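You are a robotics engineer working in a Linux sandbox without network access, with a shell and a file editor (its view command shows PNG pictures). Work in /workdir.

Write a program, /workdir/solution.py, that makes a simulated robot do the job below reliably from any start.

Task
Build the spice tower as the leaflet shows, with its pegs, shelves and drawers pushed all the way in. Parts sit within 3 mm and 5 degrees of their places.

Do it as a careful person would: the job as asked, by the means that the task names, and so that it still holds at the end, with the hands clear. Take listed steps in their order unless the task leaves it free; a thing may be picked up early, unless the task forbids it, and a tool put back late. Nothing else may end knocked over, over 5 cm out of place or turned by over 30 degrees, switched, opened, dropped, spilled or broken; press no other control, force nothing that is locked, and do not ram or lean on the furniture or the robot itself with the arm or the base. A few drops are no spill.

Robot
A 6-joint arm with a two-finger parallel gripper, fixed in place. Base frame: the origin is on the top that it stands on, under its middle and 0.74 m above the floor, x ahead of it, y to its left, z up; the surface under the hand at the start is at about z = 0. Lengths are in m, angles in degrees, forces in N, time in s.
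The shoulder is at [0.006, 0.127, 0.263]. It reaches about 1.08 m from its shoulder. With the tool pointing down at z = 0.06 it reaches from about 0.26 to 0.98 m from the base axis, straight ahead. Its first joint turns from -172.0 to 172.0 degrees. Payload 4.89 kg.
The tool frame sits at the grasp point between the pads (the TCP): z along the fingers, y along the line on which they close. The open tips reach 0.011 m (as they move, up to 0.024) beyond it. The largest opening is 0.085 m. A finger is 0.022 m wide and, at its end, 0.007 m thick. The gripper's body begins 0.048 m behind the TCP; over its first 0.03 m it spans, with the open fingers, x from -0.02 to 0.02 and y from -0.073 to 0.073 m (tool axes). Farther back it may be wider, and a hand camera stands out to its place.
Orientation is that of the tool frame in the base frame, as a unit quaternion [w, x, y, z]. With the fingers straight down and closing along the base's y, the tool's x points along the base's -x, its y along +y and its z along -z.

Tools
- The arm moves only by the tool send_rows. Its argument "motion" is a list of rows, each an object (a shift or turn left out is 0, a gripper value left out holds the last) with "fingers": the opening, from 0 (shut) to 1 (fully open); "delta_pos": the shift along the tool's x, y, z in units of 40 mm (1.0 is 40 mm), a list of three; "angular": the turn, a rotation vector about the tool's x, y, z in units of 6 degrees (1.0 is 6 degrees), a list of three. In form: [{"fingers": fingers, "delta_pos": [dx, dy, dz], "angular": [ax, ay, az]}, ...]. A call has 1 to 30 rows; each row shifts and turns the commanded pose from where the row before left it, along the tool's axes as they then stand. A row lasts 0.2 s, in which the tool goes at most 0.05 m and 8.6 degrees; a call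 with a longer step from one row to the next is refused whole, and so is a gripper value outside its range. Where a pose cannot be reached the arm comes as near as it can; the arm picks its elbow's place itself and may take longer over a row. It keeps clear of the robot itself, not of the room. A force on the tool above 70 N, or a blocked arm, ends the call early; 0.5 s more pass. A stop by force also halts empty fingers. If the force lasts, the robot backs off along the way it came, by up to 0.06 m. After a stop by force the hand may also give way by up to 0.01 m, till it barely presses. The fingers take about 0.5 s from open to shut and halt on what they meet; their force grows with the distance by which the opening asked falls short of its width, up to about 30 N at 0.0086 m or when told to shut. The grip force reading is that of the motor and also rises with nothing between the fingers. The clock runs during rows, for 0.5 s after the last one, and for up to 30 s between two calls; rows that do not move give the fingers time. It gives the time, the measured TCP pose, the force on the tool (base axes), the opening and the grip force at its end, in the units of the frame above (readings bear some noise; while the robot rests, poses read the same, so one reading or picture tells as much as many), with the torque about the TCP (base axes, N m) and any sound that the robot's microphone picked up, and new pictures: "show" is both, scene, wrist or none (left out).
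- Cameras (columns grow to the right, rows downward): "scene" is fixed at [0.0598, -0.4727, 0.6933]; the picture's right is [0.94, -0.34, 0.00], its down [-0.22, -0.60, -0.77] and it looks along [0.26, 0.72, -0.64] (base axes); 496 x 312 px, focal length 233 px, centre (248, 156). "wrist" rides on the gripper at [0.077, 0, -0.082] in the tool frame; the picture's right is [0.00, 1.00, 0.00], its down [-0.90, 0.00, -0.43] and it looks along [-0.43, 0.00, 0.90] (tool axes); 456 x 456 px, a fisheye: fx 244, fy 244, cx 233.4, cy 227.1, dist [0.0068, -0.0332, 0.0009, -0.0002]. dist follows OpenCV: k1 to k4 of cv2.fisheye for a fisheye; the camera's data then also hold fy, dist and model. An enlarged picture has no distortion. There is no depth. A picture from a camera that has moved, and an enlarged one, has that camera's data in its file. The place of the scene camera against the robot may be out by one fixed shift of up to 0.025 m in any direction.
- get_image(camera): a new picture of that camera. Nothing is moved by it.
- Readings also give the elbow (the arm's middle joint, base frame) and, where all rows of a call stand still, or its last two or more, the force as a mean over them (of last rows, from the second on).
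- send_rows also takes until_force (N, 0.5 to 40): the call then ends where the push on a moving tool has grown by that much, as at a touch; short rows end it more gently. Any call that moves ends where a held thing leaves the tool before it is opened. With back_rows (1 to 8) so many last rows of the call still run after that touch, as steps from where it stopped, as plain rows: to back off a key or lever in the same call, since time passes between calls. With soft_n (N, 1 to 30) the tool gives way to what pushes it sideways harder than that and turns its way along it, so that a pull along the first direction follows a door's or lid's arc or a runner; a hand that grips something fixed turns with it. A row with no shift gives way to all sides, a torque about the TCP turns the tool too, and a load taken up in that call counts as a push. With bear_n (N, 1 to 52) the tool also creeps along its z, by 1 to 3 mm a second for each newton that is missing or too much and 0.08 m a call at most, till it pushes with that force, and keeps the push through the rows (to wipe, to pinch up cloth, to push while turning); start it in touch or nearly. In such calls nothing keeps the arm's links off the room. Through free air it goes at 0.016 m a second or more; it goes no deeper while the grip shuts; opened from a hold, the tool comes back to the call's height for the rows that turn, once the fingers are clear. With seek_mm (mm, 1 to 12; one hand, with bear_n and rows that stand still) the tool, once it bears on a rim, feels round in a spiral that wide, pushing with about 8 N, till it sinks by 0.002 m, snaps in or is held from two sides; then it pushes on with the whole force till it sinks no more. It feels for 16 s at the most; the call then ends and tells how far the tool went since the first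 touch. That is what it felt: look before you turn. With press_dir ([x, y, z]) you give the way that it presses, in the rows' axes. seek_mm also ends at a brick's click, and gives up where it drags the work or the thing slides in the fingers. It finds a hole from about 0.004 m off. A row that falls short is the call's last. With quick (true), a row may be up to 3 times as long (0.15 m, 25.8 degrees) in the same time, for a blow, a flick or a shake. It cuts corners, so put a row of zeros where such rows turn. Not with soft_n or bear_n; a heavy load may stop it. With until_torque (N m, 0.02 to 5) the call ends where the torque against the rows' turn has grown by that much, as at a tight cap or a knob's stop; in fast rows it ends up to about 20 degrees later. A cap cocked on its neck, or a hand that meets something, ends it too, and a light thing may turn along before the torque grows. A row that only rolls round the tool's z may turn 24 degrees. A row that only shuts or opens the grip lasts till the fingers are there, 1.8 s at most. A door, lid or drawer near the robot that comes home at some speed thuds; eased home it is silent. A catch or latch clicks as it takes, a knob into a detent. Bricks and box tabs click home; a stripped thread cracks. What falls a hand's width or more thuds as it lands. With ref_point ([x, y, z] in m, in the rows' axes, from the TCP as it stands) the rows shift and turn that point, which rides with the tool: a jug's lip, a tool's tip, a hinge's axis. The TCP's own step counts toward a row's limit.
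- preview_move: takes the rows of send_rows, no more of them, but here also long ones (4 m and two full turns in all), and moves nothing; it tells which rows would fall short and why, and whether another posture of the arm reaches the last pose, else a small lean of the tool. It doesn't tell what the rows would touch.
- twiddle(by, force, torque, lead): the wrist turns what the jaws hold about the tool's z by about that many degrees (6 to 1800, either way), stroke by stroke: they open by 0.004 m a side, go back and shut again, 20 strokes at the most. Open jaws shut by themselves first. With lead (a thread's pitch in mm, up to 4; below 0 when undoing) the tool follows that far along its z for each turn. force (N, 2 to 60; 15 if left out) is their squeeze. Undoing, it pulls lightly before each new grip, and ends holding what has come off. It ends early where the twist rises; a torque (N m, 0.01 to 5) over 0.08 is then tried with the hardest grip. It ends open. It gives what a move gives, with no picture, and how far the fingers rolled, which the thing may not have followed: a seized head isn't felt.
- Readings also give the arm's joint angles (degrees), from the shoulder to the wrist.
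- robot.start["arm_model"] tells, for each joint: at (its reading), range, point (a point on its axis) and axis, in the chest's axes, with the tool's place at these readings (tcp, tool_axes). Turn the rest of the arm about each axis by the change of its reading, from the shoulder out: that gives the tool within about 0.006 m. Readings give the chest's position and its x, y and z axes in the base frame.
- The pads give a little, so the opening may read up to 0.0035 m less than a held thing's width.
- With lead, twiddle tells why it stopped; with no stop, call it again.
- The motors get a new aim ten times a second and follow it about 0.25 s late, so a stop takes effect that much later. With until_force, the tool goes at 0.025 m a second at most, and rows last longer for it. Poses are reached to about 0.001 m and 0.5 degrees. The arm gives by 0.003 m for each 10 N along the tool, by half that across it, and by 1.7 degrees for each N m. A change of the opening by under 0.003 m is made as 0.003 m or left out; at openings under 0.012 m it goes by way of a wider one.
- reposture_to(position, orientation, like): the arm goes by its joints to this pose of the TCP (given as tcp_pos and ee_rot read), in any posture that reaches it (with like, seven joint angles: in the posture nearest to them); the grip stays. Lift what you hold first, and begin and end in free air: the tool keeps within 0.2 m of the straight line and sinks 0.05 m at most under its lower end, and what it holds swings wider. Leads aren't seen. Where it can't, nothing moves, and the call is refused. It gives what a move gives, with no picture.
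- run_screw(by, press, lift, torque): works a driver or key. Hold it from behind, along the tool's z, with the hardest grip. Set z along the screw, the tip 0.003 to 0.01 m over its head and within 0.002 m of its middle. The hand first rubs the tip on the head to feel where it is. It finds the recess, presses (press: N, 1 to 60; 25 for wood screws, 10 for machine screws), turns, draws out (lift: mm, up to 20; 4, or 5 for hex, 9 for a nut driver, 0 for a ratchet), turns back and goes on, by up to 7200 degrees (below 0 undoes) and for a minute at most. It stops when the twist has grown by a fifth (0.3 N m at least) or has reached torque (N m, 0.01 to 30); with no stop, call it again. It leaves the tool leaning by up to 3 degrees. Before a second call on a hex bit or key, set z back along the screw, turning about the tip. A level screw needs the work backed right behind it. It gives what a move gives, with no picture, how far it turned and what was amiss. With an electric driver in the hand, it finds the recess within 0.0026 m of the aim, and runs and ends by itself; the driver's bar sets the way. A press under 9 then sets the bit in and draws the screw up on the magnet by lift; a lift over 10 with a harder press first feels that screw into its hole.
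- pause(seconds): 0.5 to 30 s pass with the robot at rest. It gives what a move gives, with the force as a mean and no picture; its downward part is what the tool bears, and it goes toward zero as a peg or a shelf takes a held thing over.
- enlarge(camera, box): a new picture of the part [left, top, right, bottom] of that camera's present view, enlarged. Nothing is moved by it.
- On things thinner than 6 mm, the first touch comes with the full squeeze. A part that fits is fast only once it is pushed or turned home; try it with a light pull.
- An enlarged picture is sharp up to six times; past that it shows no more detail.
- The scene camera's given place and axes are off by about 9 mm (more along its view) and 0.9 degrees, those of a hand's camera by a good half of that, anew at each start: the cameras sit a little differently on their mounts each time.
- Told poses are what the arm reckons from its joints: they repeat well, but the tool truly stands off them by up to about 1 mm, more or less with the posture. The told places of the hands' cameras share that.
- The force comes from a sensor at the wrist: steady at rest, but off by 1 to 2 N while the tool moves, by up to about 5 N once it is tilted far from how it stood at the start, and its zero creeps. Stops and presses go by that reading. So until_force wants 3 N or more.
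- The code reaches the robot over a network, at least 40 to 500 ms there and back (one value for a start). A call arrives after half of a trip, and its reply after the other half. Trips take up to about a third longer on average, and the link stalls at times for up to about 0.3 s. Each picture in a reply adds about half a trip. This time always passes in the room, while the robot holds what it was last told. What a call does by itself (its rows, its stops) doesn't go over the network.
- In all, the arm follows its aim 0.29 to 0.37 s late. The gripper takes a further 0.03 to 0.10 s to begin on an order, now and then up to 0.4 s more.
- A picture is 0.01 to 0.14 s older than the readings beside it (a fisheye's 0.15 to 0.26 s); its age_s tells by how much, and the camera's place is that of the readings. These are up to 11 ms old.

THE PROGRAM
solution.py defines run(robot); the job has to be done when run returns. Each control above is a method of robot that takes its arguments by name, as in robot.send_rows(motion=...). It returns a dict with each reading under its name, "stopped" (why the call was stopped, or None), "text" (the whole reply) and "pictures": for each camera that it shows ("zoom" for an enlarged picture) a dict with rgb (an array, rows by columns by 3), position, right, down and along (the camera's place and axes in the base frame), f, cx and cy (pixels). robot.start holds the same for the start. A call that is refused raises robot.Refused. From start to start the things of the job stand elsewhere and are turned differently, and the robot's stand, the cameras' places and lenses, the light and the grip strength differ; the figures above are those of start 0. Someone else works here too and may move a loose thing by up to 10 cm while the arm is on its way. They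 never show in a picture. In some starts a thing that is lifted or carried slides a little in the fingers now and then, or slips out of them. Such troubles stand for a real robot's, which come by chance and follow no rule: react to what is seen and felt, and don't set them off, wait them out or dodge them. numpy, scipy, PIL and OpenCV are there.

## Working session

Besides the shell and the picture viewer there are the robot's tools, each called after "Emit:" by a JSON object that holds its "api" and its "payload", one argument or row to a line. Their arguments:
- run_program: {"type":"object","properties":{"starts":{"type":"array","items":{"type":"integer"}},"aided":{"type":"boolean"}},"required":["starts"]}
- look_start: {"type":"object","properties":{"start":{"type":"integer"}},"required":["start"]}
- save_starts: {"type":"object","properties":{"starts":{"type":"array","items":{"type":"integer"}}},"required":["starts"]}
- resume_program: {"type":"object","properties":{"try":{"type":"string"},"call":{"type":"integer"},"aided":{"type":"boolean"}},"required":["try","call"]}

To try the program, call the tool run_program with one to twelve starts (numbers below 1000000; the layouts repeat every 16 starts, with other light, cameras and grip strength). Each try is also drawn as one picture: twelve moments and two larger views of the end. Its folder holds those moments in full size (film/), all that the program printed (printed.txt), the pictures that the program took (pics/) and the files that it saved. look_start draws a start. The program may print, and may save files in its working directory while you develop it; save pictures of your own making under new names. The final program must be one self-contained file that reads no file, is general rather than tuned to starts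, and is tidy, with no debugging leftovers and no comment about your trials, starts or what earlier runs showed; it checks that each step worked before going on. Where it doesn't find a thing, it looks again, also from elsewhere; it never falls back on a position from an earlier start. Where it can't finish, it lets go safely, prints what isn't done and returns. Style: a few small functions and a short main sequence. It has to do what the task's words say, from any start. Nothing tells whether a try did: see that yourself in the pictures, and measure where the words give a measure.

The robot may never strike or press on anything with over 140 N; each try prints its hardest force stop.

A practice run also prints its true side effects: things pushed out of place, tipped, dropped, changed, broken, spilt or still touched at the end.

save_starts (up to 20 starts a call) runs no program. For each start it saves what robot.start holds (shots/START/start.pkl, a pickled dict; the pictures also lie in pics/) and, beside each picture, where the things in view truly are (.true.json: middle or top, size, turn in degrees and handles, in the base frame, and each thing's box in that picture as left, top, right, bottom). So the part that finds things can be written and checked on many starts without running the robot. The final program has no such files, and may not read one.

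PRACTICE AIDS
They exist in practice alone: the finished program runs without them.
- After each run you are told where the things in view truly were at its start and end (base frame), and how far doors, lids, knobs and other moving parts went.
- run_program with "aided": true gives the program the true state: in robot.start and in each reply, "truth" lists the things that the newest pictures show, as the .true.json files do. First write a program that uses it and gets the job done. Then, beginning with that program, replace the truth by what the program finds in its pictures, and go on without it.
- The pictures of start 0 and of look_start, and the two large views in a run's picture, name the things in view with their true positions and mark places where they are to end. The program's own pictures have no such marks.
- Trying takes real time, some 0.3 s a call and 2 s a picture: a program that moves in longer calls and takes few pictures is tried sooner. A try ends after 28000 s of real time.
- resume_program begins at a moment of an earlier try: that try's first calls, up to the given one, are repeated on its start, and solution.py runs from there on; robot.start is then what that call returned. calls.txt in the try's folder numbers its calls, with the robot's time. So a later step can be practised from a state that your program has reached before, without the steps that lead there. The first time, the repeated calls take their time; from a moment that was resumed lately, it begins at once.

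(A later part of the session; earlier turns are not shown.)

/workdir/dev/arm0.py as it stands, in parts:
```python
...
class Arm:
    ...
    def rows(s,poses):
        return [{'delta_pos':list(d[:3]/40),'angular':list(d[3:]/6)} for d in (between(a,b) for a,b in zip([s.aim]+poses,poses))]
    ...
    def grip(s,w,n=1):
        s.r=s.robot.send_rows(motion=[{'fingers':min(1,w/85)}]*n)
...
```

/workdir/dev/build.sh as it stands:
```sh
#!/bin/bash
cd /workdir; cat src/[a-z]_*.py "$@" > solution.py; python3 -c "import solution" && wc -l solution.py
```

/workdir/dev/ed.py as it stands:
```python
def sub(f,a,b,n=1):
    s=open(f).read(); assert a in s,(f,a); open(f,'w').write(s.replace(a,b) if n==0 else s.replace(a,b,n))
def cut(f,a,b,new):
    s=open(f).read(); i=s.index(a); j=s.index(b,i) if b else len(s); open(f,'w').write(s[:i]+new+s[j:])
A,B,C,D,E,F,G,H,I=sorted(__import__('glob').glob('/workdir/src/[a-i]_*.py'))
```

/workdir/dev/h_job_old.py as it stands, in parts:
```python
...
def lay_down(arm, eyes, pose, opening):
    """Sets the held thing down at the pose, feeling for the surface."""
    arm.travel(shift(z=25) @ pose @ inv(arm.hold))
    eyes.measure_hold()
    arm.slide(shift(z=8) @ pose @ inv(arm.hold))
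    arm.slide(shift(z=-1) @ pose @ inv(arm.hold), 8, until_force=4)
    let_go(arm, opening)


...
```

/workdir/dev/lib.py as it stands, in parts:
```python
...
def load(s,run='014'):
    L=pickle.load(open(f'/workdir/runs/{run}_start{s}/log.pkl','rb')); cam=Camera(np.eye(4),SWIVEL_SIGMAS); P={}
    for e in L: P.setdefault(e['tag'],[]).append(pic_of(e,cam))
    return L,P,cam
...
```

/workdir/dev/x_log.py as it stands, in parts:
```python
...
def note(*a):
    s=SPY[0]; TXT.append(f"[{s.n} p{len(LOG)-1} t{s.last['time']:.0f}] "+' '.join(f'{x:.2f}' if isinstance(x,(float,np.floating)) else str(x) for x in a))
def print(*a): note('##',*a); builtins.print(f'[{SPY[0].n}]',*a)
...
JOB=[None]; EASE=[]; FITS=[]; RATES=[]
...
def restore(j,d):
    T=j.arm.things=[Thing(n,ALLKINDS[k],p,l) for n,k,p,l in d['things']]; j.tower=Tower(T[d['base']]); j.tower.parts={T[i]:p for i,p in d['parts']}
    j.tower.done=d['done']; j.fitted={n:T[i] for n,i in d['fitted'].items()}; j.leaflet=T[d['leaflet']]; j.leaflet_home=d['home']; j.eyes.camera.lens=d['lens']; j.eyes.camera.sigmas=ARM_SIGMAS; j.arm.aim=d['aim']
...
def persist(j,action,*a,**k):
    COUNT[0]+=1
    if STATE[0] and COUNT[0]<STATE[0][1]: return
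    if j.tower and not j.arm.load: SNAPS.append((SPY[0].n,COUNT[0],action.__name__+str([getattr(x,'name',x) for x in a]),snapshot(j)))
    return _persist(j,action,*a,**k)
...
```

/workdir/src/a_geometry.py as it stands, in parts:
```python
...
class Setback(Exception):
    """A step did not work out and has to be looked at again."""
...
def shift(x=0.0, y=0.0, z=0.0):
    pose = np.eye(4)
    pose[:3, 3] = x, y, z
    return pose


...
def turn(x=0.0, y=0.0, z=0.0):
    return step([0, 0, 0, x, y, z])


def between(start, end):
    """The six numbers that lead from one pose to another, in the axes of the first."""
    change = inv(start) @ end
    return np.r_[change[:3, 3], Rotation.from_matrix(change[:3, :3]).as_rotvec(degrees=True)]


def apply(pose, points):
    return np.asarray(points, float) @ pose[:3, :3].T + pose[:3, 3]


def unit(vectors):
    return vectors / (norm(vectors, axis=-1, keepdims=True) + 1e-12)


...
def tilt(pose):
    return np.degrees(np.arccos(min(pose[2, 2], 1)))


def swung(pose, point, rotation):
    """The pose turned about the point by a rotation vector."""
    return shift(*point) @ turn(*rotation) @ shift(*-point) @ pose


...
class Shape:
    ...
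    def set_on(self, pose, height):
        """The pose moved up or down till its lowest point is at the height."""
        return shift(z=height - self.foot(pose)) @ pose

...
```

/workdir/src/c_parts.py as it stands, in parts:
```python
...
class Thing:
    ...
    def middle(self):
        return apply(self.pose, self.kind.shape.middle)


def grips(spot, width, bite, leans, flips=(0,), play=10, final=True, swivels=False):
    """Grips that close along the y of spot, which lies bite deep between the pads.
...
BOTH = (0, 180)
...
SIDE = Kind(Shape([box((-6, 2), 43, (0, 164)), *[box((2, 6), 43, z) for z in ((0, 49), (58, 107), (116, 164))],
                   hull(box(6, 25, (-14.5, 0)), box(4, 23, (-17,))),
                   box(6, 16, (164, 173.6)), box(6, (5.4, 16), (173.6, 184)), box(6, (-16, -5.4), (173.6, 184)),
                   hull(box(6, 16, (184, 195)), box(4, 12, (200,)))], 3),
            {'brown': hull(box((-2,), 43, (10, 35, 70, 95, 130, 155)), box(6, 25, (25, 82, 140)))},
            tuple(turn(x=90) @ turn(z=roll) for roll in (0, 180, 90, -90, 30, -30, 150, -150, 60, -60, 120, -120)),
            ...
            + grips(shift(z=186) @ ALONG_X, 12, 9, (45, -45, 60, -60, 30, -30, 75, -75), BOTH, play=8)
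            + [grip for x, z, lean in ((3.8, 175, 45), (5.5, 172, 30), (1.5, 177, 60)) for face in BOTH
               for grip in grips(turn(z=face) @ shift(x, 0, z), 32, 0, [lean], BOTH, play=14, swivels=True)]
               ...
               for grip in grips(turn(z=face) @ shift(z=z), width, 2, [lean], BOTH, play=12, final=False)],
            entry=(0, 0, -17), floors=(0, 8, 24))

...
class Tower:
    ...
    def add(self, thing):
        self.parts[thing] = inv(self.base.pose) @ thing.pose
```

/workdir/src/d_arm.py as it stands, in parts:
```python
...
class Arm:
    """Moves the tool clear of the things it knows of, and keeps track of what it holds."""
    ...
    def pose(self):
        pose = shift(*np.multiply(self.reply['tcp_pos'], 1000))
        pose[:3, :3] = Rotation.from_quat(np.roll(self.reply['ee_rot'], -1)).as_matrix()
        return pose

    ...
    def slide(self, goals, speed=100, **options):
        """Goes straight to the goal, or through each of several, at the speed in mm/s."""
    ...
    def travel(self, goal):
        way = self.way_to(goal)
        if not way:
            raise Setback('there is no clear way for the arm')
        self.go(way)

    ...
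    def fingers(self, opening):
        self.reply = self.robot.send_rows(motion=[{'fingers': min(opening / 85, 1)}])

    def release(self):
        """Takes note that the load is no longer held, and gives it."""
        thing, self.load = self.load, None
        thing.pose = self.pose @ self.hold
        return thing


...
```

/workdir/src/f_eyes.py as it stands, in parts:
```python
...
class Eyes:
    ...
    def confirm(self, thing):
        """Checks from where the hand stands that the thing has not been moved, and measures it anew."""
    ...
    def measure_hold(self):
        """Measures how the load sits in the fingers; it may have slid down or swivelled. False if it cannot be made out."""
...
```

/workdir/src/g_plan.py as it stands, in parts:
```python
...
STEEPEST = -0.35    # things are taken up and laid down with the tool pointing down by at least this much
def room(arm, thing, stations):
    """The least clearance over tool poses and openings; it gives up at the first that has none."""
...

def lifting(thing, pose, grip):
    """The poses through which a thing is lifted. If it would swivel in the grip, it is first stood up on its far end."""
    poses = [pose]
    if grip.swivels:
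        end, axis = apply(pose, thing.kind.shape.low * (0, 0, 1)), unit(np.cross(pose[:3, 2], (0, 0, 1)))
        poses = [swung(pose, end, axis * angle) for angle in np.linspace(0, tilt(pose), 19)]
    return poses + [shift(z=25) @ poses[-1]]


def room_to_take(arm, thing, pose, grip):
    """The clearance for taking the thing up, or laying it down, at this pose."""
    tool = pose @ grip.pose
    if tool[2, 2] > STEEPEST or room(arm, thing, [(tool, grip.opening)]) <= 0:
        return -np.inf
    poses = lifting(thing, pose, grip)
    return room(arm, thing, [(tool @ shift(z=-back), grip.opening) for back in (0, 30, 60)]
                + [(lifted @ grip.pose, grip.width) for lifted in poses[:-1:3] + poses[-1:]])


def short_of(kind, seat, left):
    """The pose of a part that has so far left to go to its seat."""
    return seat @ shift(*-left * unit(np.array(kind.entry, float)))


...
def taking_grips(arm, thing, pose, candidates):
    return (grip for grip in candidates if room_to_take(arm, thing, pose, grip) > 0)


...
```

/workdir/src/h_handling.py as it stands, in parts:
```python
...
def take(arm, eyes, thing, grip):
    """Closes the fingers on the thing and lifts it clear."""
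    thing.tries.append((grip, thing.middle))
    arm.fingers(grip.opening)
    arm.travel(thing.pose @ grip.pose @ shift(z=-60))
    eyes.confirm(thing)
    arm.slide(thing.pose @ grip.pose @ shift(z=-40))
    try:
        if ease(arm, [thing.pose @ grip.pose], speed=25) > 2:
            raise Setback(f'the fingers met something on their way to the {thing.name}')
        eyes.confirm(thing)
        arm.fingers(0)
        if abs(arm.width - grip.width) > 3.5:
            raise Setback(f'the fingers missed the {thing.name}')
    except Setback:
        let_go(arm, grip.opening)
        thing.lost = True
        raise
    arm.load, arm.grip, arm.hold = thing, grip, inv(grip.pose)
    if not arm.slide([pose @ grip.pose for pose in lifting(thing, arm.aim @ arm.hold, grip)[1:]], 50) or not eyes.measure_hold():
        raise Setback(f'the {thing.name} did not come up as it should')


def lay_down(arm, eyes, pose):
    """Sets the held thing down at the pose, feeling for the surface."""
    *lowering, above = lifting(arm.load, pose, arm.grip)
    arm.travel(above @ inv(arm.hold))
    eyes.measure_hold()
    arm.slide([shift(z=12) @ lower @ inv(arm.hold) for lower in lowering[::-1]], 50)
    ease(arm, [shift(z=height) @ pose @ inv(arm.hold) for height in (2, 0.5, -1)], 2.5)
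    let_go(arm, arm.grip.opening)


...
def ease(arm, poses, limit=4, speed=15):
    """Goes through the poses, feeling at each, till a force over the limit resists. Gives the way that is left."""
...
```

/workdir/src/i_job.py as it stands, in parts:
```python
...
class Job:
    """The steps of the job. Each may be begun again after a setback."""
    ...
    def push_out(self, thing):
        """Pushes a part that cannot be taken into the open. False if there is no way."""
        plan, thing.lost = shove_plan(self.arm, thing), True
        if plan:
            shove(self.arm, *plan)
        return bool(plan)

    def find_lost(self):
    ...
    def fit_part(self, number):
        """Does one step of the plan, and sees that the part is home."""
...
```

```bash
cd /workdir
cat > dev/mkcache.py <<'E'
"mkcache.py : dev/x_cache.py = survey results of earlier runs, keyed by the wrist lens"
import pickle,glob,base64,zlib
C={}
for d in sorted(glob.glob('/workdir/runs/02[1-9]_start*')+glob.glob('/workdir/runs/03*_start*')):
    try: S=pickle.load(open(d+'/snaps.pkl','rb'))
    except Exception: continue
    s=[s for s in S if s[2].startswith('set_base')]
    if not s or s[0][0]<30: continue
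    p=pickle.load(open(d+'/log.pkl','rb'))[0]['pic']; C[round(p['f'],3),round(p['cx'],3)]=(int(d.split('start')[1]),s[0][3])
open('/workdir/dev/x_cache.py','w').write(f'''
import zlib
CACHE=pickle.loads(zlib.decompress(base64.b64decode({base64.b64encode(zlib.compress(pickle.dumps(C)))!r})))
_survey=Job.survey; START=[0]
def survey(j):
    p=j.arm.reply['pictures']['wrist']; hit=CACHE.get((round(p['f'],3),round(p['cx'],3)))
    if not hit: return _survey(j)
    START[0]=hit[0]; aim=j.arm.aim; restore(j,hit[1]); j.arm.aim=aim
    if j.leaflet_home is not None: j.leaflet.pose=j.leaflet_home; j.leaflet_home=None
    j.leaflet.lost=False
    j.arm.slide(shift(z=470-aim[2,3])@aim,200); Job.find_parts=lambda j,b:None; note('cached',hit[0])
Job.survey=survey
''')
print(sorted(v[0] for v in C.values()))
E
python3 dev/mkcache.py
cat > dev/x_drop.py <<'E'

DROPS={'side':2,'top':1,'peg':2,'shelf':2,'green drawer':1,'yellow drawer':1,'blue drawer':1}; DRNG=[None]; DONE=set(); SEED=[0]
_go=Arm.go
def go(arm,way):
    t=arm.load
    if DRNG[0] is None: DRNG[0]=np.random.default_rng(int(JOB[0].eyes.first.focal*1000)+SEED[0])
    if not (t and t not in DONE and DROPS.get(t.name,0)>0 and len(way)>6): return _go(arm,way)
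    DROPS[t.name]-=1; DONE.add(t); k=int(DRNG[0].integers(3,min(len(way)-2,22))); rows=way[:k+2]
    ch=[between(a,b).round(4) for a,b in zip([arm.aim,*rows],rows)]
    m=[{'delta_pos':list(c[:3]/40),'angular':list(c[3:]/6)} for c in ch]; m[k]['fingers']=min(1,(arm.width+20)/85)
    arm.reply=arm.robot.send_rows(motion=m); arm.aim=rows[-1]; arm.fingers(0)
    note('## INJECT',t.name,k,len(way),apply(rows[k-1]@arm.hold,t.kind.shape.middle).round())
    arm.release(); t.pose,t.lost=t.kind.shape.set_on(t.pose,0),True
    raise Setback(f'the {t.name} slipped out of the fingers')
Arm.go=go
E
cat > /tmp/e.py <<'E'
exec(open('dev/ed.py').read())
cut(C,"            + [grip for x, z, lean in ((3.8","            entry=(0, 0, -17)",
'''            + [grip for lean in (75, 60, 90, 45, 105) for face in BOTH for grip in grips(
                turn(z=face) @ shift(11 * abs(np.cos(np.radians(lean))) - 4, 0, 178), 32, 0, [lean], BOTH, 14, swivels=True)],
''')
cut(G,"def lifting(","def short_of(",'''def lifting(thing, pose, grip):
    """The tool poses that lift a thing. If it swivels in the grip, they lead over its far end till it hangs."""
    tools = [pose @ grip.pose]
    if grip.swivels:
        end, axis = apply(pose, thing.kind.shape.low * (0, 0, 1)), unit(np.cross(pose[:3, 2], (0, 0, 1)))
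        pads = pose @ shift(z=182)
        tools = [shift(*(swung(pads, end, axis * angle) - pads)[:3, 3]) @ tools[0] for angle in np.linspace(0, tilt(pose), 7)]
    return tools + [shift(z=25) @ tools[-1]]


def room_to_take(arm, thing, pose, grip):
    """The clearance for taking the thing up, or laying it down, at this pose."""
    tool = pose @ grip.pose
    if tool[2, 2] > STEEPEST or room(arm, thing, [(tool, grip.opening)]) <= 0:
        return -np.inf
    return room(arm, thing, [(tool @ shift(z=-back), grip.opening) for back in (0, 30, 60)]
                + [(lifted, grip.width) for lifted in lifting(thing, pose, grip)])


''')
sub(H,"[pose @ grip.pose for pose in lifting(thing, arm.aim @ arm.hold, grip)[1:]]","lifting(thing, arm.aim @ arm.hold, grip)[1:]")
cut(H,"    *lowering, above =","    ease(arm, [shift(z=height)",'''    arm.travel(shift(z=25) @ pose @ inv(arm.hold))
    eyes.measure_hold()
    arm.slide(shift(z=12) @ pose @ inv(arm.hold), 50)
''')
E
python3 /tmp/e.py
cat > dev/x_pivot.py <<'E'

def state(j,tag):
    a=j.arm; a.robot.get_image(camera='wrist'); c=[t for t in SPY[0].truth or [] if t['name']=='grooved side']
    t=min(c,key=lambda t:norm(np.array(t['centre'])*1000-a.pose[:3,3])) if c else None
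    builtins.print(tag,'w%.1f F%.1f'%(a.width,a.reply['grasp_force']),t and (t['tilt'],round(norm(np.array(t['centre'])*1000-a.pose[:3,3]))),end='; ')
def experiment(j):
    arm,eyes=j.arm,j.eyes
    side=[t for t in arm.things if t.name=='side' and t in DONE][0]
    j.find_lost()
    for _ in range(3):
        g=next(taking_grips(arm,side,side.pose,[g for g in SIDE.grips if g.swivels]),None)
        if g: break
        builtins.print('shove',j.push_out(side)); j.find_lost()
    builtins.print('grip',g and SIDE.grips.index(g),side.middle.round(),round(tilt(side.pose)))
    if not g: return
    arm.fingers(g.opening); arm.travel(side.pose@g.pose@shift(z=-60)); eyes.confirm(side)
    arm.slide(side.pose@g.pose@shift(z=-40)); ease(arm,[side.pose@g.pose],speed=25); arm.fingers(0); w=arm.width
    state(j,'shut'); arm.fingers(w-2); state(j,'-2')
    L=lifting(side,side.pose,g)
    arm.slide(L[1:4],60); state(j,'half'); arm.slide(L[4:],60); state(j,'up')
    for d in (-1.2,-0.8,-0.5,-0.2,0.1,0.4):
        arm.fingers(0); arm.fingers(w+d); arm.slide(arm.aim,rest=3); state(j,str(d))
    builtins.print()
def _run(robot):
    j=Job(robot); j.persist(j.survey); j.persist(j.clear_leaflet); j.persist(j.set_base)
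    try: j.fit_part(0)
    except Setback as e: print(e)
    experiment(j)
E
dev/build.sh dev/x_log.py dev/x_cache.py dev/x_drop.py dev/x_pivot.py; python3 -c "import solution"
```

```text
[9]
1860 solution.py
```

Emit:
{"api": "run_program", "payload": {
  "starts": [0,3,9,14,22,28,29,31],
  "aided": true
}}

```text
start 0: the program ran to its end; ended at 1329 s after 565 calls; force stops 0; side effects: none; picture: runs/022_start0/film.png
truly, at the start (base frame, m): spice tower base middle [0.617, 0.032, 0.013], turned -81.0 degrees; grooved side middle [0.437, -0.114, 0.051], turned 128.0 degrees; locking peg middle [0.616, -0.11, 0.007], turned -63.0 degrees; sliding shelf middle [0.754, 0.189, 0.024], turned 44.0 degrees; grooved side middle [0.469, -0.155, 0.051], turned 128.0 degrees; locking peg middle [0.546, -0.176, 0.017], turned -171.0 degrees; sliding shelf middle [0.834, 0.265, 0.024], turned 44.0 degrees; tower top middle [0.465, -0.281, 0.027], turned -28.0 degrees; green spice drawer middle [0.888, 0.128, 0.032], turned 44.0 degrees; yellow spice drawer middle [0.962, 0.284, 0.029], turned -72.0 degrees; blue spice drawer middle [0.824, 0.068, 0.032], turned 44.0 degrees; spice tower leaflet middle [0.478, 0.22, 0.133], turned 54.0 degrees
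truly, at the end (base frame, m): spice tower base middle [0.617, 0.032, 0.013], turned -81.0 degrees; grooved side middle [0.437, -0.114, 0.051], turned 128.0 degrees; locking peg middle [0.616, -0.11, 0.007], turned -63.0 degrees; sliding shelf middle [0.754, 0.189, 0.024], turned 44.0 degrees; grooved side middle [0.469, -0.155, 0.051], turned 128.0 degrees; locking peg middle [0.546, -0.176, 0.017], turned -171.0 degrees; sliding shelf middle [0.834, 0.265, 0.024], turned 44.0 degrees; tower top middle [0.465, -0.281, 0.027], turned -28.0 degrees; green spice drawer middle [0.888, 0.128, 0.032], turned 44.0 degrees; yellow spice drawer middle [0.962, 0.284, 0.029], turned -72.0 degrees; blue spice drawer middle [0.824, 0.068, 0.032], turned 44.0 degrees; tower panel board middle [0.494, -0.187, 0.012], turned 38.0 degrees; water bottle middle [0.134, -0.502, 0.167], turned -135.0 degrees
[49] Setback: the base is nowhere to be seen.
[101] Setback: the base is nowhere to be seen.
[153] Setback: the base is nowhere to be seen.
[213] Setback: the base is nowhere to be seen.
[269] Setback: the arm was stopped on its way: stopped in row 23: the arm was blocked (forearm on something outside); the commanded pose is now the measured one.
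[329] Setback: the base is nowhere to be seen.
[397] Setback: the base is nowhere to be seen.
[457] Setback: the base is nowhere to be seen.
[509] Setback: the base is nowhere to be seen.
[565] Setback: the base is nowhere to be seen.
Traceback (most recent call last):
  File "solution.py", line 1610, in set_base
    eyes.find(base)
    ~~~~~~~~~^^^^^^
  File "solution.py", line 1066, in find
    raise Setback(f'the {thing.name} is nowhere to be seen')
<run_path>.Setback: the base is nowhere to be seen

start 3: the program ran to its end; ended at 1035 s after 440 calls; force stops 1, the hardest at 95 N; side effects: none; picture: runs/022_start3/film.png
truly, at the start (base frame, m): spice tower base middle [0.457, -0.447, 0.013], turned 106.0 degrees; grooved side middle [0.21, -0.388, 0.051], turned 90.0 degrees; locking peg middle [0.351, -0.454, 0.007], turned -86.0 degrees; sliding shelf middle [0.666, -0.395, 0.024], turned -6.0 degrees; grooved side middle [0.21, -0.44, 0.051], turned 90.0 degrees; locking peg middle [0.321, -0.553, 0.017], turned -46.0 degrees; sliding shelf middle [0.775, -0.405, 0.024], turned -6.0 degrees; tower top middle [0.136, -0.585, 0.027], turned 29.0 degrees; green spice drawer middle [0.707, -0.535, 0.032], turned -6.0 degrees; yellow spice drawer middle [0.856, -0.589, 0.028], turned -29.0 degrees; blue spice drawer middle [0.62, -0.527, 0.032], turned -6.0 degrees; spice tower leaflet middle [0.465, -0.181, 0.133], turned 5.0 degrees
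truly, at the end (base frame, m): spice tower base middle [0.457, -0.447, 0.013], turned 106.0 degrees; grooved side middle [0.21, -0.388, 0.051], turned 90.0 degrees; locking peg middle [0.351, -0.454, 0.007], turned -86.0 degrees; sliding shelf middle [0.666, -0.395, 0.024], turned -6.0 degrees; grooved side middle [0.21, -0.44, 0.051], turned 90.0 degrees; locking peg middle [0.321, -0.553, 0.017], turned -46.0 degrees; sliding shelf middle [0.775, -0.405, 0.024], turned -6.0 degrees; tower top middle [0.136, -0.585, 0.027], turned 29.0 degrees; green spice drawer middle [0.707, -0.535, 0.032], turned -6.0 degrees; yellow spice drawer middle [0.856, -0.589, 0.028], turned -29.0 degrees; blue spice drawer middle [0.62, -0.527, 0.032], turned -6.0 degrees; tower panel board middle [0.21, -0.48, 0.012], turned 0.0 degrees; tower drawer board middle [0.714, -0.473, 0.01], turned -6.0 degrees; spice tower leaflet middle [0.481, -0.049, 0.133], turned -21.0 degrees
[61] Setback: the base is nowhere to be seen.
[113] Setback: the base is nowhere to be seen.
[134] Setback: the label of the base cannot be made out.
[178] Setback: the fingers met something on their way to the base.
[187] Setback: the label of the base cannot be made out.
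[247] Setback: the base is nowhere to be seen.
[296] Setback: the arm was stopped on its way: stopped in row 6: the force on the tool passed its limit at 95 N (the readings are from after the stop); the commanded pose is now the measured one.
[360] Setback: the base is nowhere to be seen.
[416] Setback: the base is nowhere to be seen.
[440] Setback: the fingers met something on their way to the base.
Traceback (most recent call last):
  File "solution.py", line 1749, in g
    try: r=f(*a,**k); return r
           ~^^^^^^^^
  File "solution.py", line 1400, in take
    raise Setback(f'the fingers met something on their way to the {thing.name}')
<run_path>.Setback: the fingers met something on their way to the base

start 9: the program ran to its end; ended at 173 s after 88 calls; force stops 0; side effects: none; picture: runs/022_start9/film.png
truly, at the start (base frame, m): spice tower base middle [0.386, -0.461, 0.013], turned 81.0 degrees; grooved side middle [0.388, -0.69, 0.051], turned 180.0 degrees; locking peg middle [0.509, -0.535, 0.007], turned -54.0 degrees; sliding shelf middle [0.384, -0.26, 0.024], turned 92.0 degrees; grooved side middle [0.44, -0.69, 0.051], turned 180.0 degrees; locking peg middle [0.515, -0.626, 0.017], turned -128.0 degrees; sliding shelf middle [0.38, -0.15, 0.024], turned 92.0 degrees; tower top middle [0.54, -0.74, 0.027], turned 90.0 degrees; green spice drawer middle [0.518, -0.2, 0.032], turned 92.0 degrees; yellow spice drawer middle [0.499, -0.017, 0.024], turned -88.0 degrees; blue spice drawer middle [0.521, -0.288, 0.032], turned 92.0 degrees; tower drawer board middle [0.455, -0.203, 0.01], turned 92.0 degrees
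truly, at the end (base frame, m): spice tower base middle [0.488, -0.445, 0.013], turned 3.0 degrees; grooved side middle [0.388, -0.69, 0.051], turned -180.0 degrees; locking peg middle [0.509, -0.535, 0.007], turned -54.0 degrees; sliding shelf middle [0.384, -0.26, 0.024], turned 92.0 degrees; grooved side middle [0.338, -0.842, 0.01], turned -136.0 degrees; locking peg middle [0.515, -0.626, 0.017], turned -128.0 degrees; sliding shelf middle [0.38, -0.15, 0.024], turned 92.0 degrees; tower top middle [0.54, -0.74, 0.027], turned 90.0 degrees; green spice drawer middle [0.518, -0.2, 0.032], turned 92.0 degrees; yellow spice drawer middle [0.499, -0.017, 0.024], turned -88.0 degrees; blue spice drawer middle [0.521, -0.288, 0.032], turned 92.0 degrees; tower panel board middle [0.48, -0.69, 0.012], turned 90.0 degrees; lid middle [0.45, -1.16, 0.27], turned -90.0 degrees; water bottle middle [0.45, -1.16, 0.167], turned -90.0 degrees; spice tower leaflet middle [0.175, -0.486, 0.133], turned 84.0 degrees
[47] the side slipped out of the fingers
grip 32 [ 417. -686.   55.] 91
shut w32.0 F28.6 (90, 99); -2 w32.0 F17.0 (90, 99); half w32.0 F17.3 (90, 99); up w32.0 F17.7 (90, 100); -1.2 w32.0 F15.5 (54, 120); -0.8 w31.4 F0.1 (90, 265); -0.5 w32.0 F0.2 (90, 265); -0.2 w32.0 F0.0 (90, 265); 0.1 w32.0 F0.1 (90, 264); 0.4 w32.6 F0.0 (90, 264);

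start 14: the program ran to its end; ended at 198 s after 84 calls; force stops 0; side effects: none; picture: runs/022_start14/film.png
truly, at the start (base frame, m): spice tower base middle [0.421, -0.412, 0.013], turned 63.0 degrees; grooved side middle [0.16, -0.388, 0.051], turned 90.0 degrees; locking peg middle [0.296, -0.57, 0.009], turned 80.0 degrees; sliding shelf middle [0.633, -0.377, 0.024], turned -6.0 degrees; grooved side middle [0.16, -0.44, 0.051], turned 90.0 degrees; locking peg middle [0.237, -0.565, 0.017], turned 0.0 degrees; sliding shelf middle [0.742, -0.389, 0.024], turned -6.0 degrees; tower top middle [0.064, -0.55, 0.027], turned 85.0 degrees; green spice drawer middle [0.673, -0.518, 0.032], turned -6.0 degrees; yellow spice drawer middle [0.785, -0.536, 0.032], turned -97.0 degrees; blue spice drawer middle [0.586, -0.509, 0.032], turned -6.0 degrees; spice tower leaflet middle [0.424, -0.182, 0.133], turned -6.0 degrees
truly, at the end (base frame, m): spice tower base middle [0.489, -0.444, 0.016], turned 3.0 degrees; grooved side middle [0.16, -0.388, 0.051], turned 90.0 degrees; locking peg middle [0.296, -0.57, 0.009], turned 80.0 degrees; sliding shelf middle [0.633, -0.377, 0.024], turned -6.0 degrees; grooved side middle [0.16, -0.44, 0.051], turned 90.0 degrees; locking peg middle [0.237, -0.565, 0.017], turned 0.0 degrees; sliding shelf middle [0.742, -0.389, 0.024], turned -6.0 degrees; tower top middle [0.064, -0.55, 0.027], turned 85.0 degrees; green spice drawer middle [0.673, -0.518, 0.032], turned -6.0 degrees; yellow spice drawer middle [0.785, -0.536, 0.032], turned -97.0 degrees; blue spice drawer middle [0.586, -0.509, 0.032], turned -6.0 degrees; tower drawer board middle [0.68, -0.456, 0.01], turned -6.0 degrees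; tower panel board middle [0.16, -0.48, 0.012], turned 0.0 degrees; spice tower leaflet middle [0.444, -0.153, 0.133], turned -11.0 degrees
[18] Setback: the base did not come up as it should.
[84] the side is not where it was
Traceback (most recent call last):
  File "solution.py", line 1860, in _run
    experiment(j)
    ~~~~~~~~~~^^^
  File "solution.py", line 1840, in experiment
    side=[t for t in arm.things if t.name=='side' and t in DONE][0]
         ~~~~~~~~~~~~~~~~~~~~~~~~~~~~~~~~~~~~~~~~~~~~~~~~~~~~~~~^^^
IndexError: list index out of range

start 22: the program ran to its end; ended at 414 s after 169 calls; force stops 2, the hardest at 70 N; side effects: none; picture: runs/022_start22/film.png
truly, at the start (base frame, m): spice tower base middle [0.431, -0.446, 0.013], turned -132.0 degrees; grooved side middle [0.204, -0.378, 0.051], turned 88.0 degrees; locking peg middle [0.288, -0.477, 0.017], turned -14.0 degrees; sliding shelf middle [0.655, -0.407, 0.024], turned 0.0 degrees; grooved side middle [0.203, -0.43, 0.051], turned 88.0 degrees; locking peg middle [0.326, -0.562, 0.017], turned 159.0 degrees; sliding shelf middle [0.765, -0.407, 0.024], turned 0.0 degrees; tower top middle [0.16, -0.565, 0.027], turned -36.0 degrees; green spice drawer middle [0.71, -0.543, 0.032], turned 0.0 degrees; yellow spice drawer middle [0.879, -0.487, 0.024], turned 179.0 degrees; blue spice drawer middle [0.622, -0.543, 0.032], turned 0.0 degrees; spice tower leaflet middle [0.444, -0.176, 0.133], turned 7.0 degrees; tower panel board middle [0.202, -0.47, 0.012], turned -2.0 degrees
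truly, at the end (base frame, m): spice tower base middle [0.431, -0.446, 0.013], turned -132.0 degrees; grooved side middle [0.204, -0.378, 0.051], turned 88.0 degrees; locking peg middle [0.288, -0.477, 0.017], turned -14.0 degrees; sliding shelf middle [0.655, -0.407, 0.024], turned 0.0 degrees; grooved side middle [0.203, -0.43, 0.051], turned 88.0 degrees; locking peg middle [0.326, -0.562, 0.017], turned 159.0 degrees; sliding shelf middle [0.765, -0.407, 0.024], turned 0.0 degrees; tower top middle [0.16, -0.565, 0.027], turned -36.0 degrees; green spice drawer middle [0.71, -0.543, 0.032], turned 0.0 degrees; yellow spice drawer middle [0.879, -0.487, 0.024], turned 179.0 degrees; blue spice drawer middle [0.622, -0.543, 0.032], turned 0.0 degrees; spice tower leaflet middle [0.449, -0.179, 0.133], turned 7.0 degrees; tower panel board middle [0.202, -0.47, 0.012], turned -2.0 degrees; tower drawer board middle [0.71, -0.48, 0.01], turned 0.0 degrees
[14] Setback: the arm was stopped on its way: stopped in row 23: the arm was blocked (forearm on something outside); the commanded pose is now the measured one.
[38] Setback: the arm was stopped on its way: stopped in row 28: the arm was blocked (forearm on something outside); the commanded pose is now the measured one.
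[52] Setback: the arm was stopped on its way: stopped in row 14: the force on the tool passed its limit at 70 N (the readings are from after the stop); the commanded pose is now the measured one.
[66] Setback: the arm was stopped on its way: stopped in row 14: the arm was blocked (forearm on something outside); the commanded pose is now the measured one.
[90] Setback: the arm was stopped on its way: stopped in row 28: the force on the tool passed its limit at 70 N (the readings are from after the stop); the commanded pose is now the measured one.
[91] Setback: the arm was stopped on its way: stopped in row 2: the arm was blocked; the commanded pose is now the measured one.
[115] Setback: the arm was stopped on its way: stopped in row 28: the arm was blocked (forearm on something outside); the commanded pose is now the measured one.
[131] Setback: the arm was stopped on its way: stopped in row 28: the arm was blocked (forearm on something outside); the commanded pose is now the measured one.
[145] Setback: the arm was stopped on its way: stopped in row 14: the arm was blocked (forearm on something outside); the commanded pose is now the measured one.
[169] Setback: the arm was stopped on its way: stopped in row 28: the arm was blocked (forearm on something outside); the commanded pose is now the measured one.
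Traceback (most recent call last):
  File "solution.py", line 1824, in go
    if not (t and t not in DONE and DROPS.get(t.name,0)>0 and len(way)>6): return _go(arm,way)
                                                                                  ~~~^^^^^^^^^
  File "solution.py", line 540, in go
    raise Setback(f"the arm was stopped on its way: {self.reply['stopped']}")
<run_path>.Setback: the arm was stopped on its way: stopped in row 28: the arm was blocked (forearm on something outside); the commanded pose is now the measured one

start 28: the program ran to its end; ended at 372 s after 169 calls; force stops 8, the hardest at 101 N; side effects: ch right tipped; ch right on the floor; ch shelf0 on the floor; ch shelf1 on the floor; ch drawer green on the floor; ch drawer blue on the floor; picture: runs/022_start28/film.png
truly, at the start (base frame, m): spice tower base middle [0.353, -0.356, 0.013], turned 44.0 degrees; grooved side middle [0.101, -0.335, 0.051], turned 92.0 degrees; locking peg middle [0.209, -0.446, 0.017], turned 87.0 degrees; sliding shelf middle [0.562, -0.318, 0.024], turned -7.0 degrees; grooved side middle [0.103, -0.387, 0.051], turned 92.0 degrees; locking peg middle [0.126, -0.511, 0.017], turned 116.0 degrees; sliding shelf middle [0.672, -0.331, 0.024], turned -7.0 degrees; tower top middle [0.032, -0.496, 0.027], turned -101.0 degrees; green spice drawer middle [0.601, -0.46, 0.032], turned -7.0 degrees; yellow spice drawer middle [0.765, -0.446, 0.028], turned -31.0 degrees; blue spice drawer middle [0.514, -0.45, 0.032], turned -7.0 degrees; spice tower leaflet middle [0.391, -0.125, 0.133], turned -5.0 degrees; tower drawer board middle [0.609, -0.397, 0.01], turned -7.0 degrees
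truly, at the end (base frame, m): spice tower base middle [0.189, -0.592, 0.013], turned 68.0 degrees; grooved side middle [-0.013, -0.437, 0.051], turned 68.0 degrees; locking peg middle [0.04, -0.581, 0.017], turned 63.0 degrees; grooved side middle [-0.033, -0.485, 0.051], turned 68.0 degrees; locking peg middle [-0.062, -0.607, 0.017], turned 92.0 degrees; tower top middle [-0.142, -0.555, 0.027], turned -125.0 degrees; green spice drawer middle [0.856, -0.894, -0.716], turned 156.0 degrees; yellow spice drawer middle [0.785, -0.471, 0.024], turned 4.0 degrees; spice tower leaflet middle [0.37, -0.427, 0.133], turned -93.0 degrees
[45] Setback: the base is nowhere to be seen.
[84] Setback: the arm was stopped on its way: stopped in row 16: the force on the tool passed its limit at 76 N (the readings are from after the stop); the commanded pose is now the measured one.
[136] Setback: the base is nowhere to be seen.
[163] Setback: the arm was stopped on its way: stopped in row 4: the force on the tool passed its limit at 70 N (the readings are from after the stop); the commanded pose is now the measured one.
[164] Setback: the arm was stopped on its way: stopped in row 6: the force on the tool passed its limit at 87 N (the readings are from after the stop); the commanded pose is now the measured one.
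[165] Setback: the arm was stopped on its way: stopped in row 6: the force on the tool passed its limit at 101 N (the readings are from after the stop); the commanded pose is now the measured one.
[166] Setback: the arm was stopped on its way: stopped in row 4: the force on the tool passed its limit at 95 N (the readings are from after the stop); the commanded pose is now the measured one.
[167] Setback: the arm was stopped on its way: stopped in row 5: the force on the tool passed its limit at 100 N (the readings are from after the stop); the commanded pose is now the measured one.
[168] Setback: the arm was stopped on its way: stopped in row 5: the force on the tool passed its limit at 93 N (the readings are from after the stop); the commanded pose is now the measured one.
[169] Setback: the arm was stopped on its way: stopped in row 5: the force on the tool passed its limit at 96 N (the readings are from after the stop); the commanded pose is now the measured one.
Traceback (most recent call last):
  File "solution.py", line 1824, in go
    if not (t and t not in DONE and DROPS.get(t.name,0)>0 and len(way)>6): return _go(arm,way)
                                                                                  ~~~^^^^^^^^^
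  File "solution.py", line 540, in go
    raise Setback(f"the arm was stopped on its way: {self.reply['stopped']}")
<run_path>.Setback: the arm was stopped on its way: stopped in row 5: the force on the tool passed its limit at 96 N (the readings are from after the stop); the commanded pose is now the measured one

start 29: the program ran to its end; ended at 233 s after 106 calls; force stops 9, the hardest at 131 N; side effects: ch right tipped; ch base on the floor; ch right on the floor; ch shelf0 on the floor; ch shelf1 on the floor; ch drawer green on the floor; picture: runs/022_start29/film.png
truly, at the start (base frame, m): spice tower base middle [0.452, -0.362, 0.013], turned -118.0 degrees; grooved side middle [0.21, -0.338, 0.051], turned 90.0 degrees; locking peg middle [0.263, -0.469, 0.017], turned -59.0 degrees; sliding shelf middle [0.652, -0.329, 0.024], turned -3.0 degrees; grooved side middle [0.21, -0.39, 0.051], turned 90.0 degrees; locking peg middle [0.333, -0.502, 0.017], turned 111.0 degrees; sliding shelf middle [0.762, -0.335, 0.024], turned -3.0 degrees; tower top middle [0.13, -0.533, 0.027], turned -148.0 degrees; green spice drawer middle [0.699, -0.468, 0.032], turned -3.0 degrees; yellow spice drawer middle [0.852, -0.343, 0.029], turned 180.0 degrees; blue spice drawer middle [0.611, -0.463, 0.032], turned -3.0 degrees; tower panel board middle [0.21, -0.43, 0.012], turned 0.0 degrees
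truly, at the end (base frame, m): grooved side middle [0.136, -0.355, 0.051], turned 79.0 degrees; locking peg middle [0.165, -0.493, 0.017], turned -69.0 degrees; sliding shelf middle [-0.069, -1.69, -0.736], turned -11.0 degrees; grooved side middle [0.127, -0.406, 0.051], turned 80.0 degrees; locking peg middle [0.217, -0.547, 0.017], turned 96.0 degrees; sliding shelf middle [0.504, -0.835, -0.736], turned 30.0 degrees; tower top middle [0.024, -0.533, 0.027], turned -158.0 degrees; green spice drawer middle [0.211, -0.853, -0.716], turned 167.0 degrees; blue spice drawer middle [0.157, -1.083, -0.718], turned -26.0 degrees; spice tower leaflet middle [0.495, -0.489, 0.133], turned 13.0 degrees; tower panel board middle [0.117, -0.446, 0.012], turned -11.0 degrees
[57] Setback: the base is nowhere to be seen.
[98] Setback: the arm was stopped on its way: stopped in row 4: the force on the tool passed its limit at 91 N (the readings are from after the stop); the commanded pose is now the measured one.
[99] Setback: the arm was stopped on its way: stopped in row 13: the force on the tool passed its limit at 131 N (the readings are from after the stop); the commanded pose is now the measured one.
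[100] Setback: the arm was stopped on its way: stopped in row 6: the force on the tool passed its limit at 85 N (the readings are from after the stop); the commanded pose is now the measured one.
[101] Setback: the arm was stopped on its way: stopped in row 5: the force on the tool passed its limit at 91 N (the readings are from after the stop); the commanded pose is now the measured one.
[102] Setback: the arm was stopped on its way: stopped in row 5: the force on the tool passed its limit at 89 N (the readings are from after the stop); the commanded pose is now the measured one.
[103] Setback: the arm was stopped on its way: stopped in row 5: the force on the tool passed its limit at 83 N (the readings are from after the stop); the commanded pose is now the measured one.
[104] Setback: the arm was stopped on its way: stopped in row 5: the force on the tool passed its limit at 90 N (the readings are from after the stop); the commanded pose is now the measured one.
[105] Setback: the arm was stopped on its way: stopped in row 5: the force on the tool passed its limit at 94 N (the readings are from after the stop); the commanded pose is now the measured one.
[106] Setback: the arm was stopped on its way: stopped in row 5: the force on the tool passed its limit at 88 N (the readings are from after the stop); the commanded pose is now the measured one.
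Traceback (most recent call last):
  File "solution.py", line 1824, in go
    if not (t and t not in DONE and DROPS.get(t.name,0)>0 and len(way)>6): return _go(arm,way)
                                                                                  ~~~^^^^^^^^^
  File "solution.py", line 540, in go
    raise Setback(f"the arm was stopped on its way: {self.reply['stopped']}")
<run_path>.Setback: the arm was stopped on its way: stopped in row 5: the force on the tool passed its limit at 88 N (the readings are from after the stop); the commanded pose is now the measured one

start 31: the program ran to its end; ended at 1033 s after 477 calls; force stops 0; side effects: none; picture: runs/022_start31/film.png
truly, at the start (base frame, m): spice tower base middle [0.461, -0.367, 0.013], turned -73.0 degrees; grooved side middle [0.215, -0.385, 0.051], turned 89.0 degrees; locking peg middle [0.289, -0.48, 0.017], turned 162.0 degrees; sliding shelf middle [0.636, -0.377, 0.024], turned 10.0 degrees; grooved side middle [0.214, -0.437, 0.051], turned 89.0 degrees; locking peg middle [0.322, -0.568, 0.017], turned 84.0 degrees; sliding shelf middle [0.745, -0.358, 0.024], turned 10.0 degrees; tower top middle [0.176, -0.551, 0.027], turned 178.0 degrees; green spice drawer middle [0.714, -0.501, 0.032], turned 10.0 degrees; yellow spice drawer middle [0.825, -0.494, 0.032], turned 111.0 degrees; blue spice drawer middle [0.628, -0.517, 0.032], turned 10.0 degrees; tower panel board middle [0.214, -0.477, 0.012], turned -1.0 degrees; spice tower leaflet middle [0.46, -0.18, 0.133], turned 0.0 degrees
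truly, at the end (base frame, m): spice tower base middle [0.461, -0.367, 0.013], turned -73.0 degrees; grooved side middle [0.215, -0.385, 0.051], turned 89.0 degrees; locking peg middle [0.289, -0.48, 0.017], turned 162.0 degrees; sliding shelf middle [0.636, -0.377, 0.024], turned 10.0 degrees; grooved side middle [0.214, -0.437, 0.051], turned 89.0 degrees; locking peg middle [0.322, -0.568, 0.017], turned 84.0 degrees; sliding shelf middle [0.745, -0.358, 0.024], turned 10.0 degrees; tower top middle [0.176, -0.551, 0.027], turned 178.0 degrees; green spice drawer middle [0.714, -0.501, 0.032], turned 10.0 degrees; yellow spice drawer middle [0.825, -0.494, 0.032], turned 111.0 degrees; blue spice drawer middle [0.628, -0.517, 0.032], turned 10.0 degrees; spice tower leaflet middle [0.389, 0.101, 0.048], turned 2.0 degrees
[53] Setback: the base is nowhere to be seen.
[97] Setback: the base is nowhere to be seen.
[149] Setback: the base is nowhere to be seen.
[189] Setback: the base is nowhere to be seen.
[237] Setback: the base is nowhere to be seen.
[289] Setback: the base is nowhere to be seen.
[337] Setback: the base is nowhere to be seen.
[393] Setback: the base is nowhere to be seen.
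[433] Setback: the base is nowhere to be seen.
[477] Setback: the base is nowhere to be seen.
Traceback (most recent call last):
  File "solution.py", line 1610, in set_base
    eyes.find(base)
    ~~~~~~~~~^^^^^^
  File "solution.py", line 1066, in find
    raise Setback(f'the {thing.name} is nowhere to be seen')
<run_path>.Setback: the base is nowhere to be seen
```

```bash
cd /workdir
ls shots | tr '\n' ' '; ls runs/021_start22/pics | head -4; python3 -c "
import pickle,glob
for d in sorted(glob.glob('shots/*'))[:40:5]:
    s=pickle.load(open(d+'/start.pkl','rb')); print(d,s['tcp_pos'],s['pictures']['scene']['position'],s['pictures']['wrist']['position'],s['pictures']['wrist']['right'])
"; cat runs/021_start22/pics/000_scene.json | head -c 400
```

```text
0 1 10 11 12 13 14 15 2 3 4 5 6 7 8 9 000_scene.json
000_scene.png
000_wrist.json
000_wrist.png
shots/0 [0.5002, 0.3311, 0.3266] [ 0.0598 -0.4727  0.6933] [0.4239 0.3306 0.407 ] [-0.0016  1.      0.0011]
shots/13 [0.5642, -0.2268, 0.269] [ 0.4016 -0.6289  0.5263] [ 0.4877 -0.2265  0.3495] [ 3.0e-04  1.0e+00 -1.1e-03]
shots/4 [0.0903, -0.5007, 0.3488] [ 0.3902 -0.635   0.6843] [ 0.0137 -0.5003  0.4294] [0.e+00 1.e+00 4.e-04]
shots/9 [0.6268, 0.0351, 0.2545] [ 0.2436 -0.4932  0.5288] [0.5501 0.0346 0.335 ] [-1.2e-03  1.0e+00  2.0e-04]
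{"position": [0.2275, -0.6416, 0.6814], "right": [0.749, -0.6625, 0.0], "down": [-0.6324, -0.715, -0.2981], "along": [0.1975, 0.2233, -0.9545], "f": 219.4, "cx": 248.0, "cy": 156.0, "age_s": 0.073}
```

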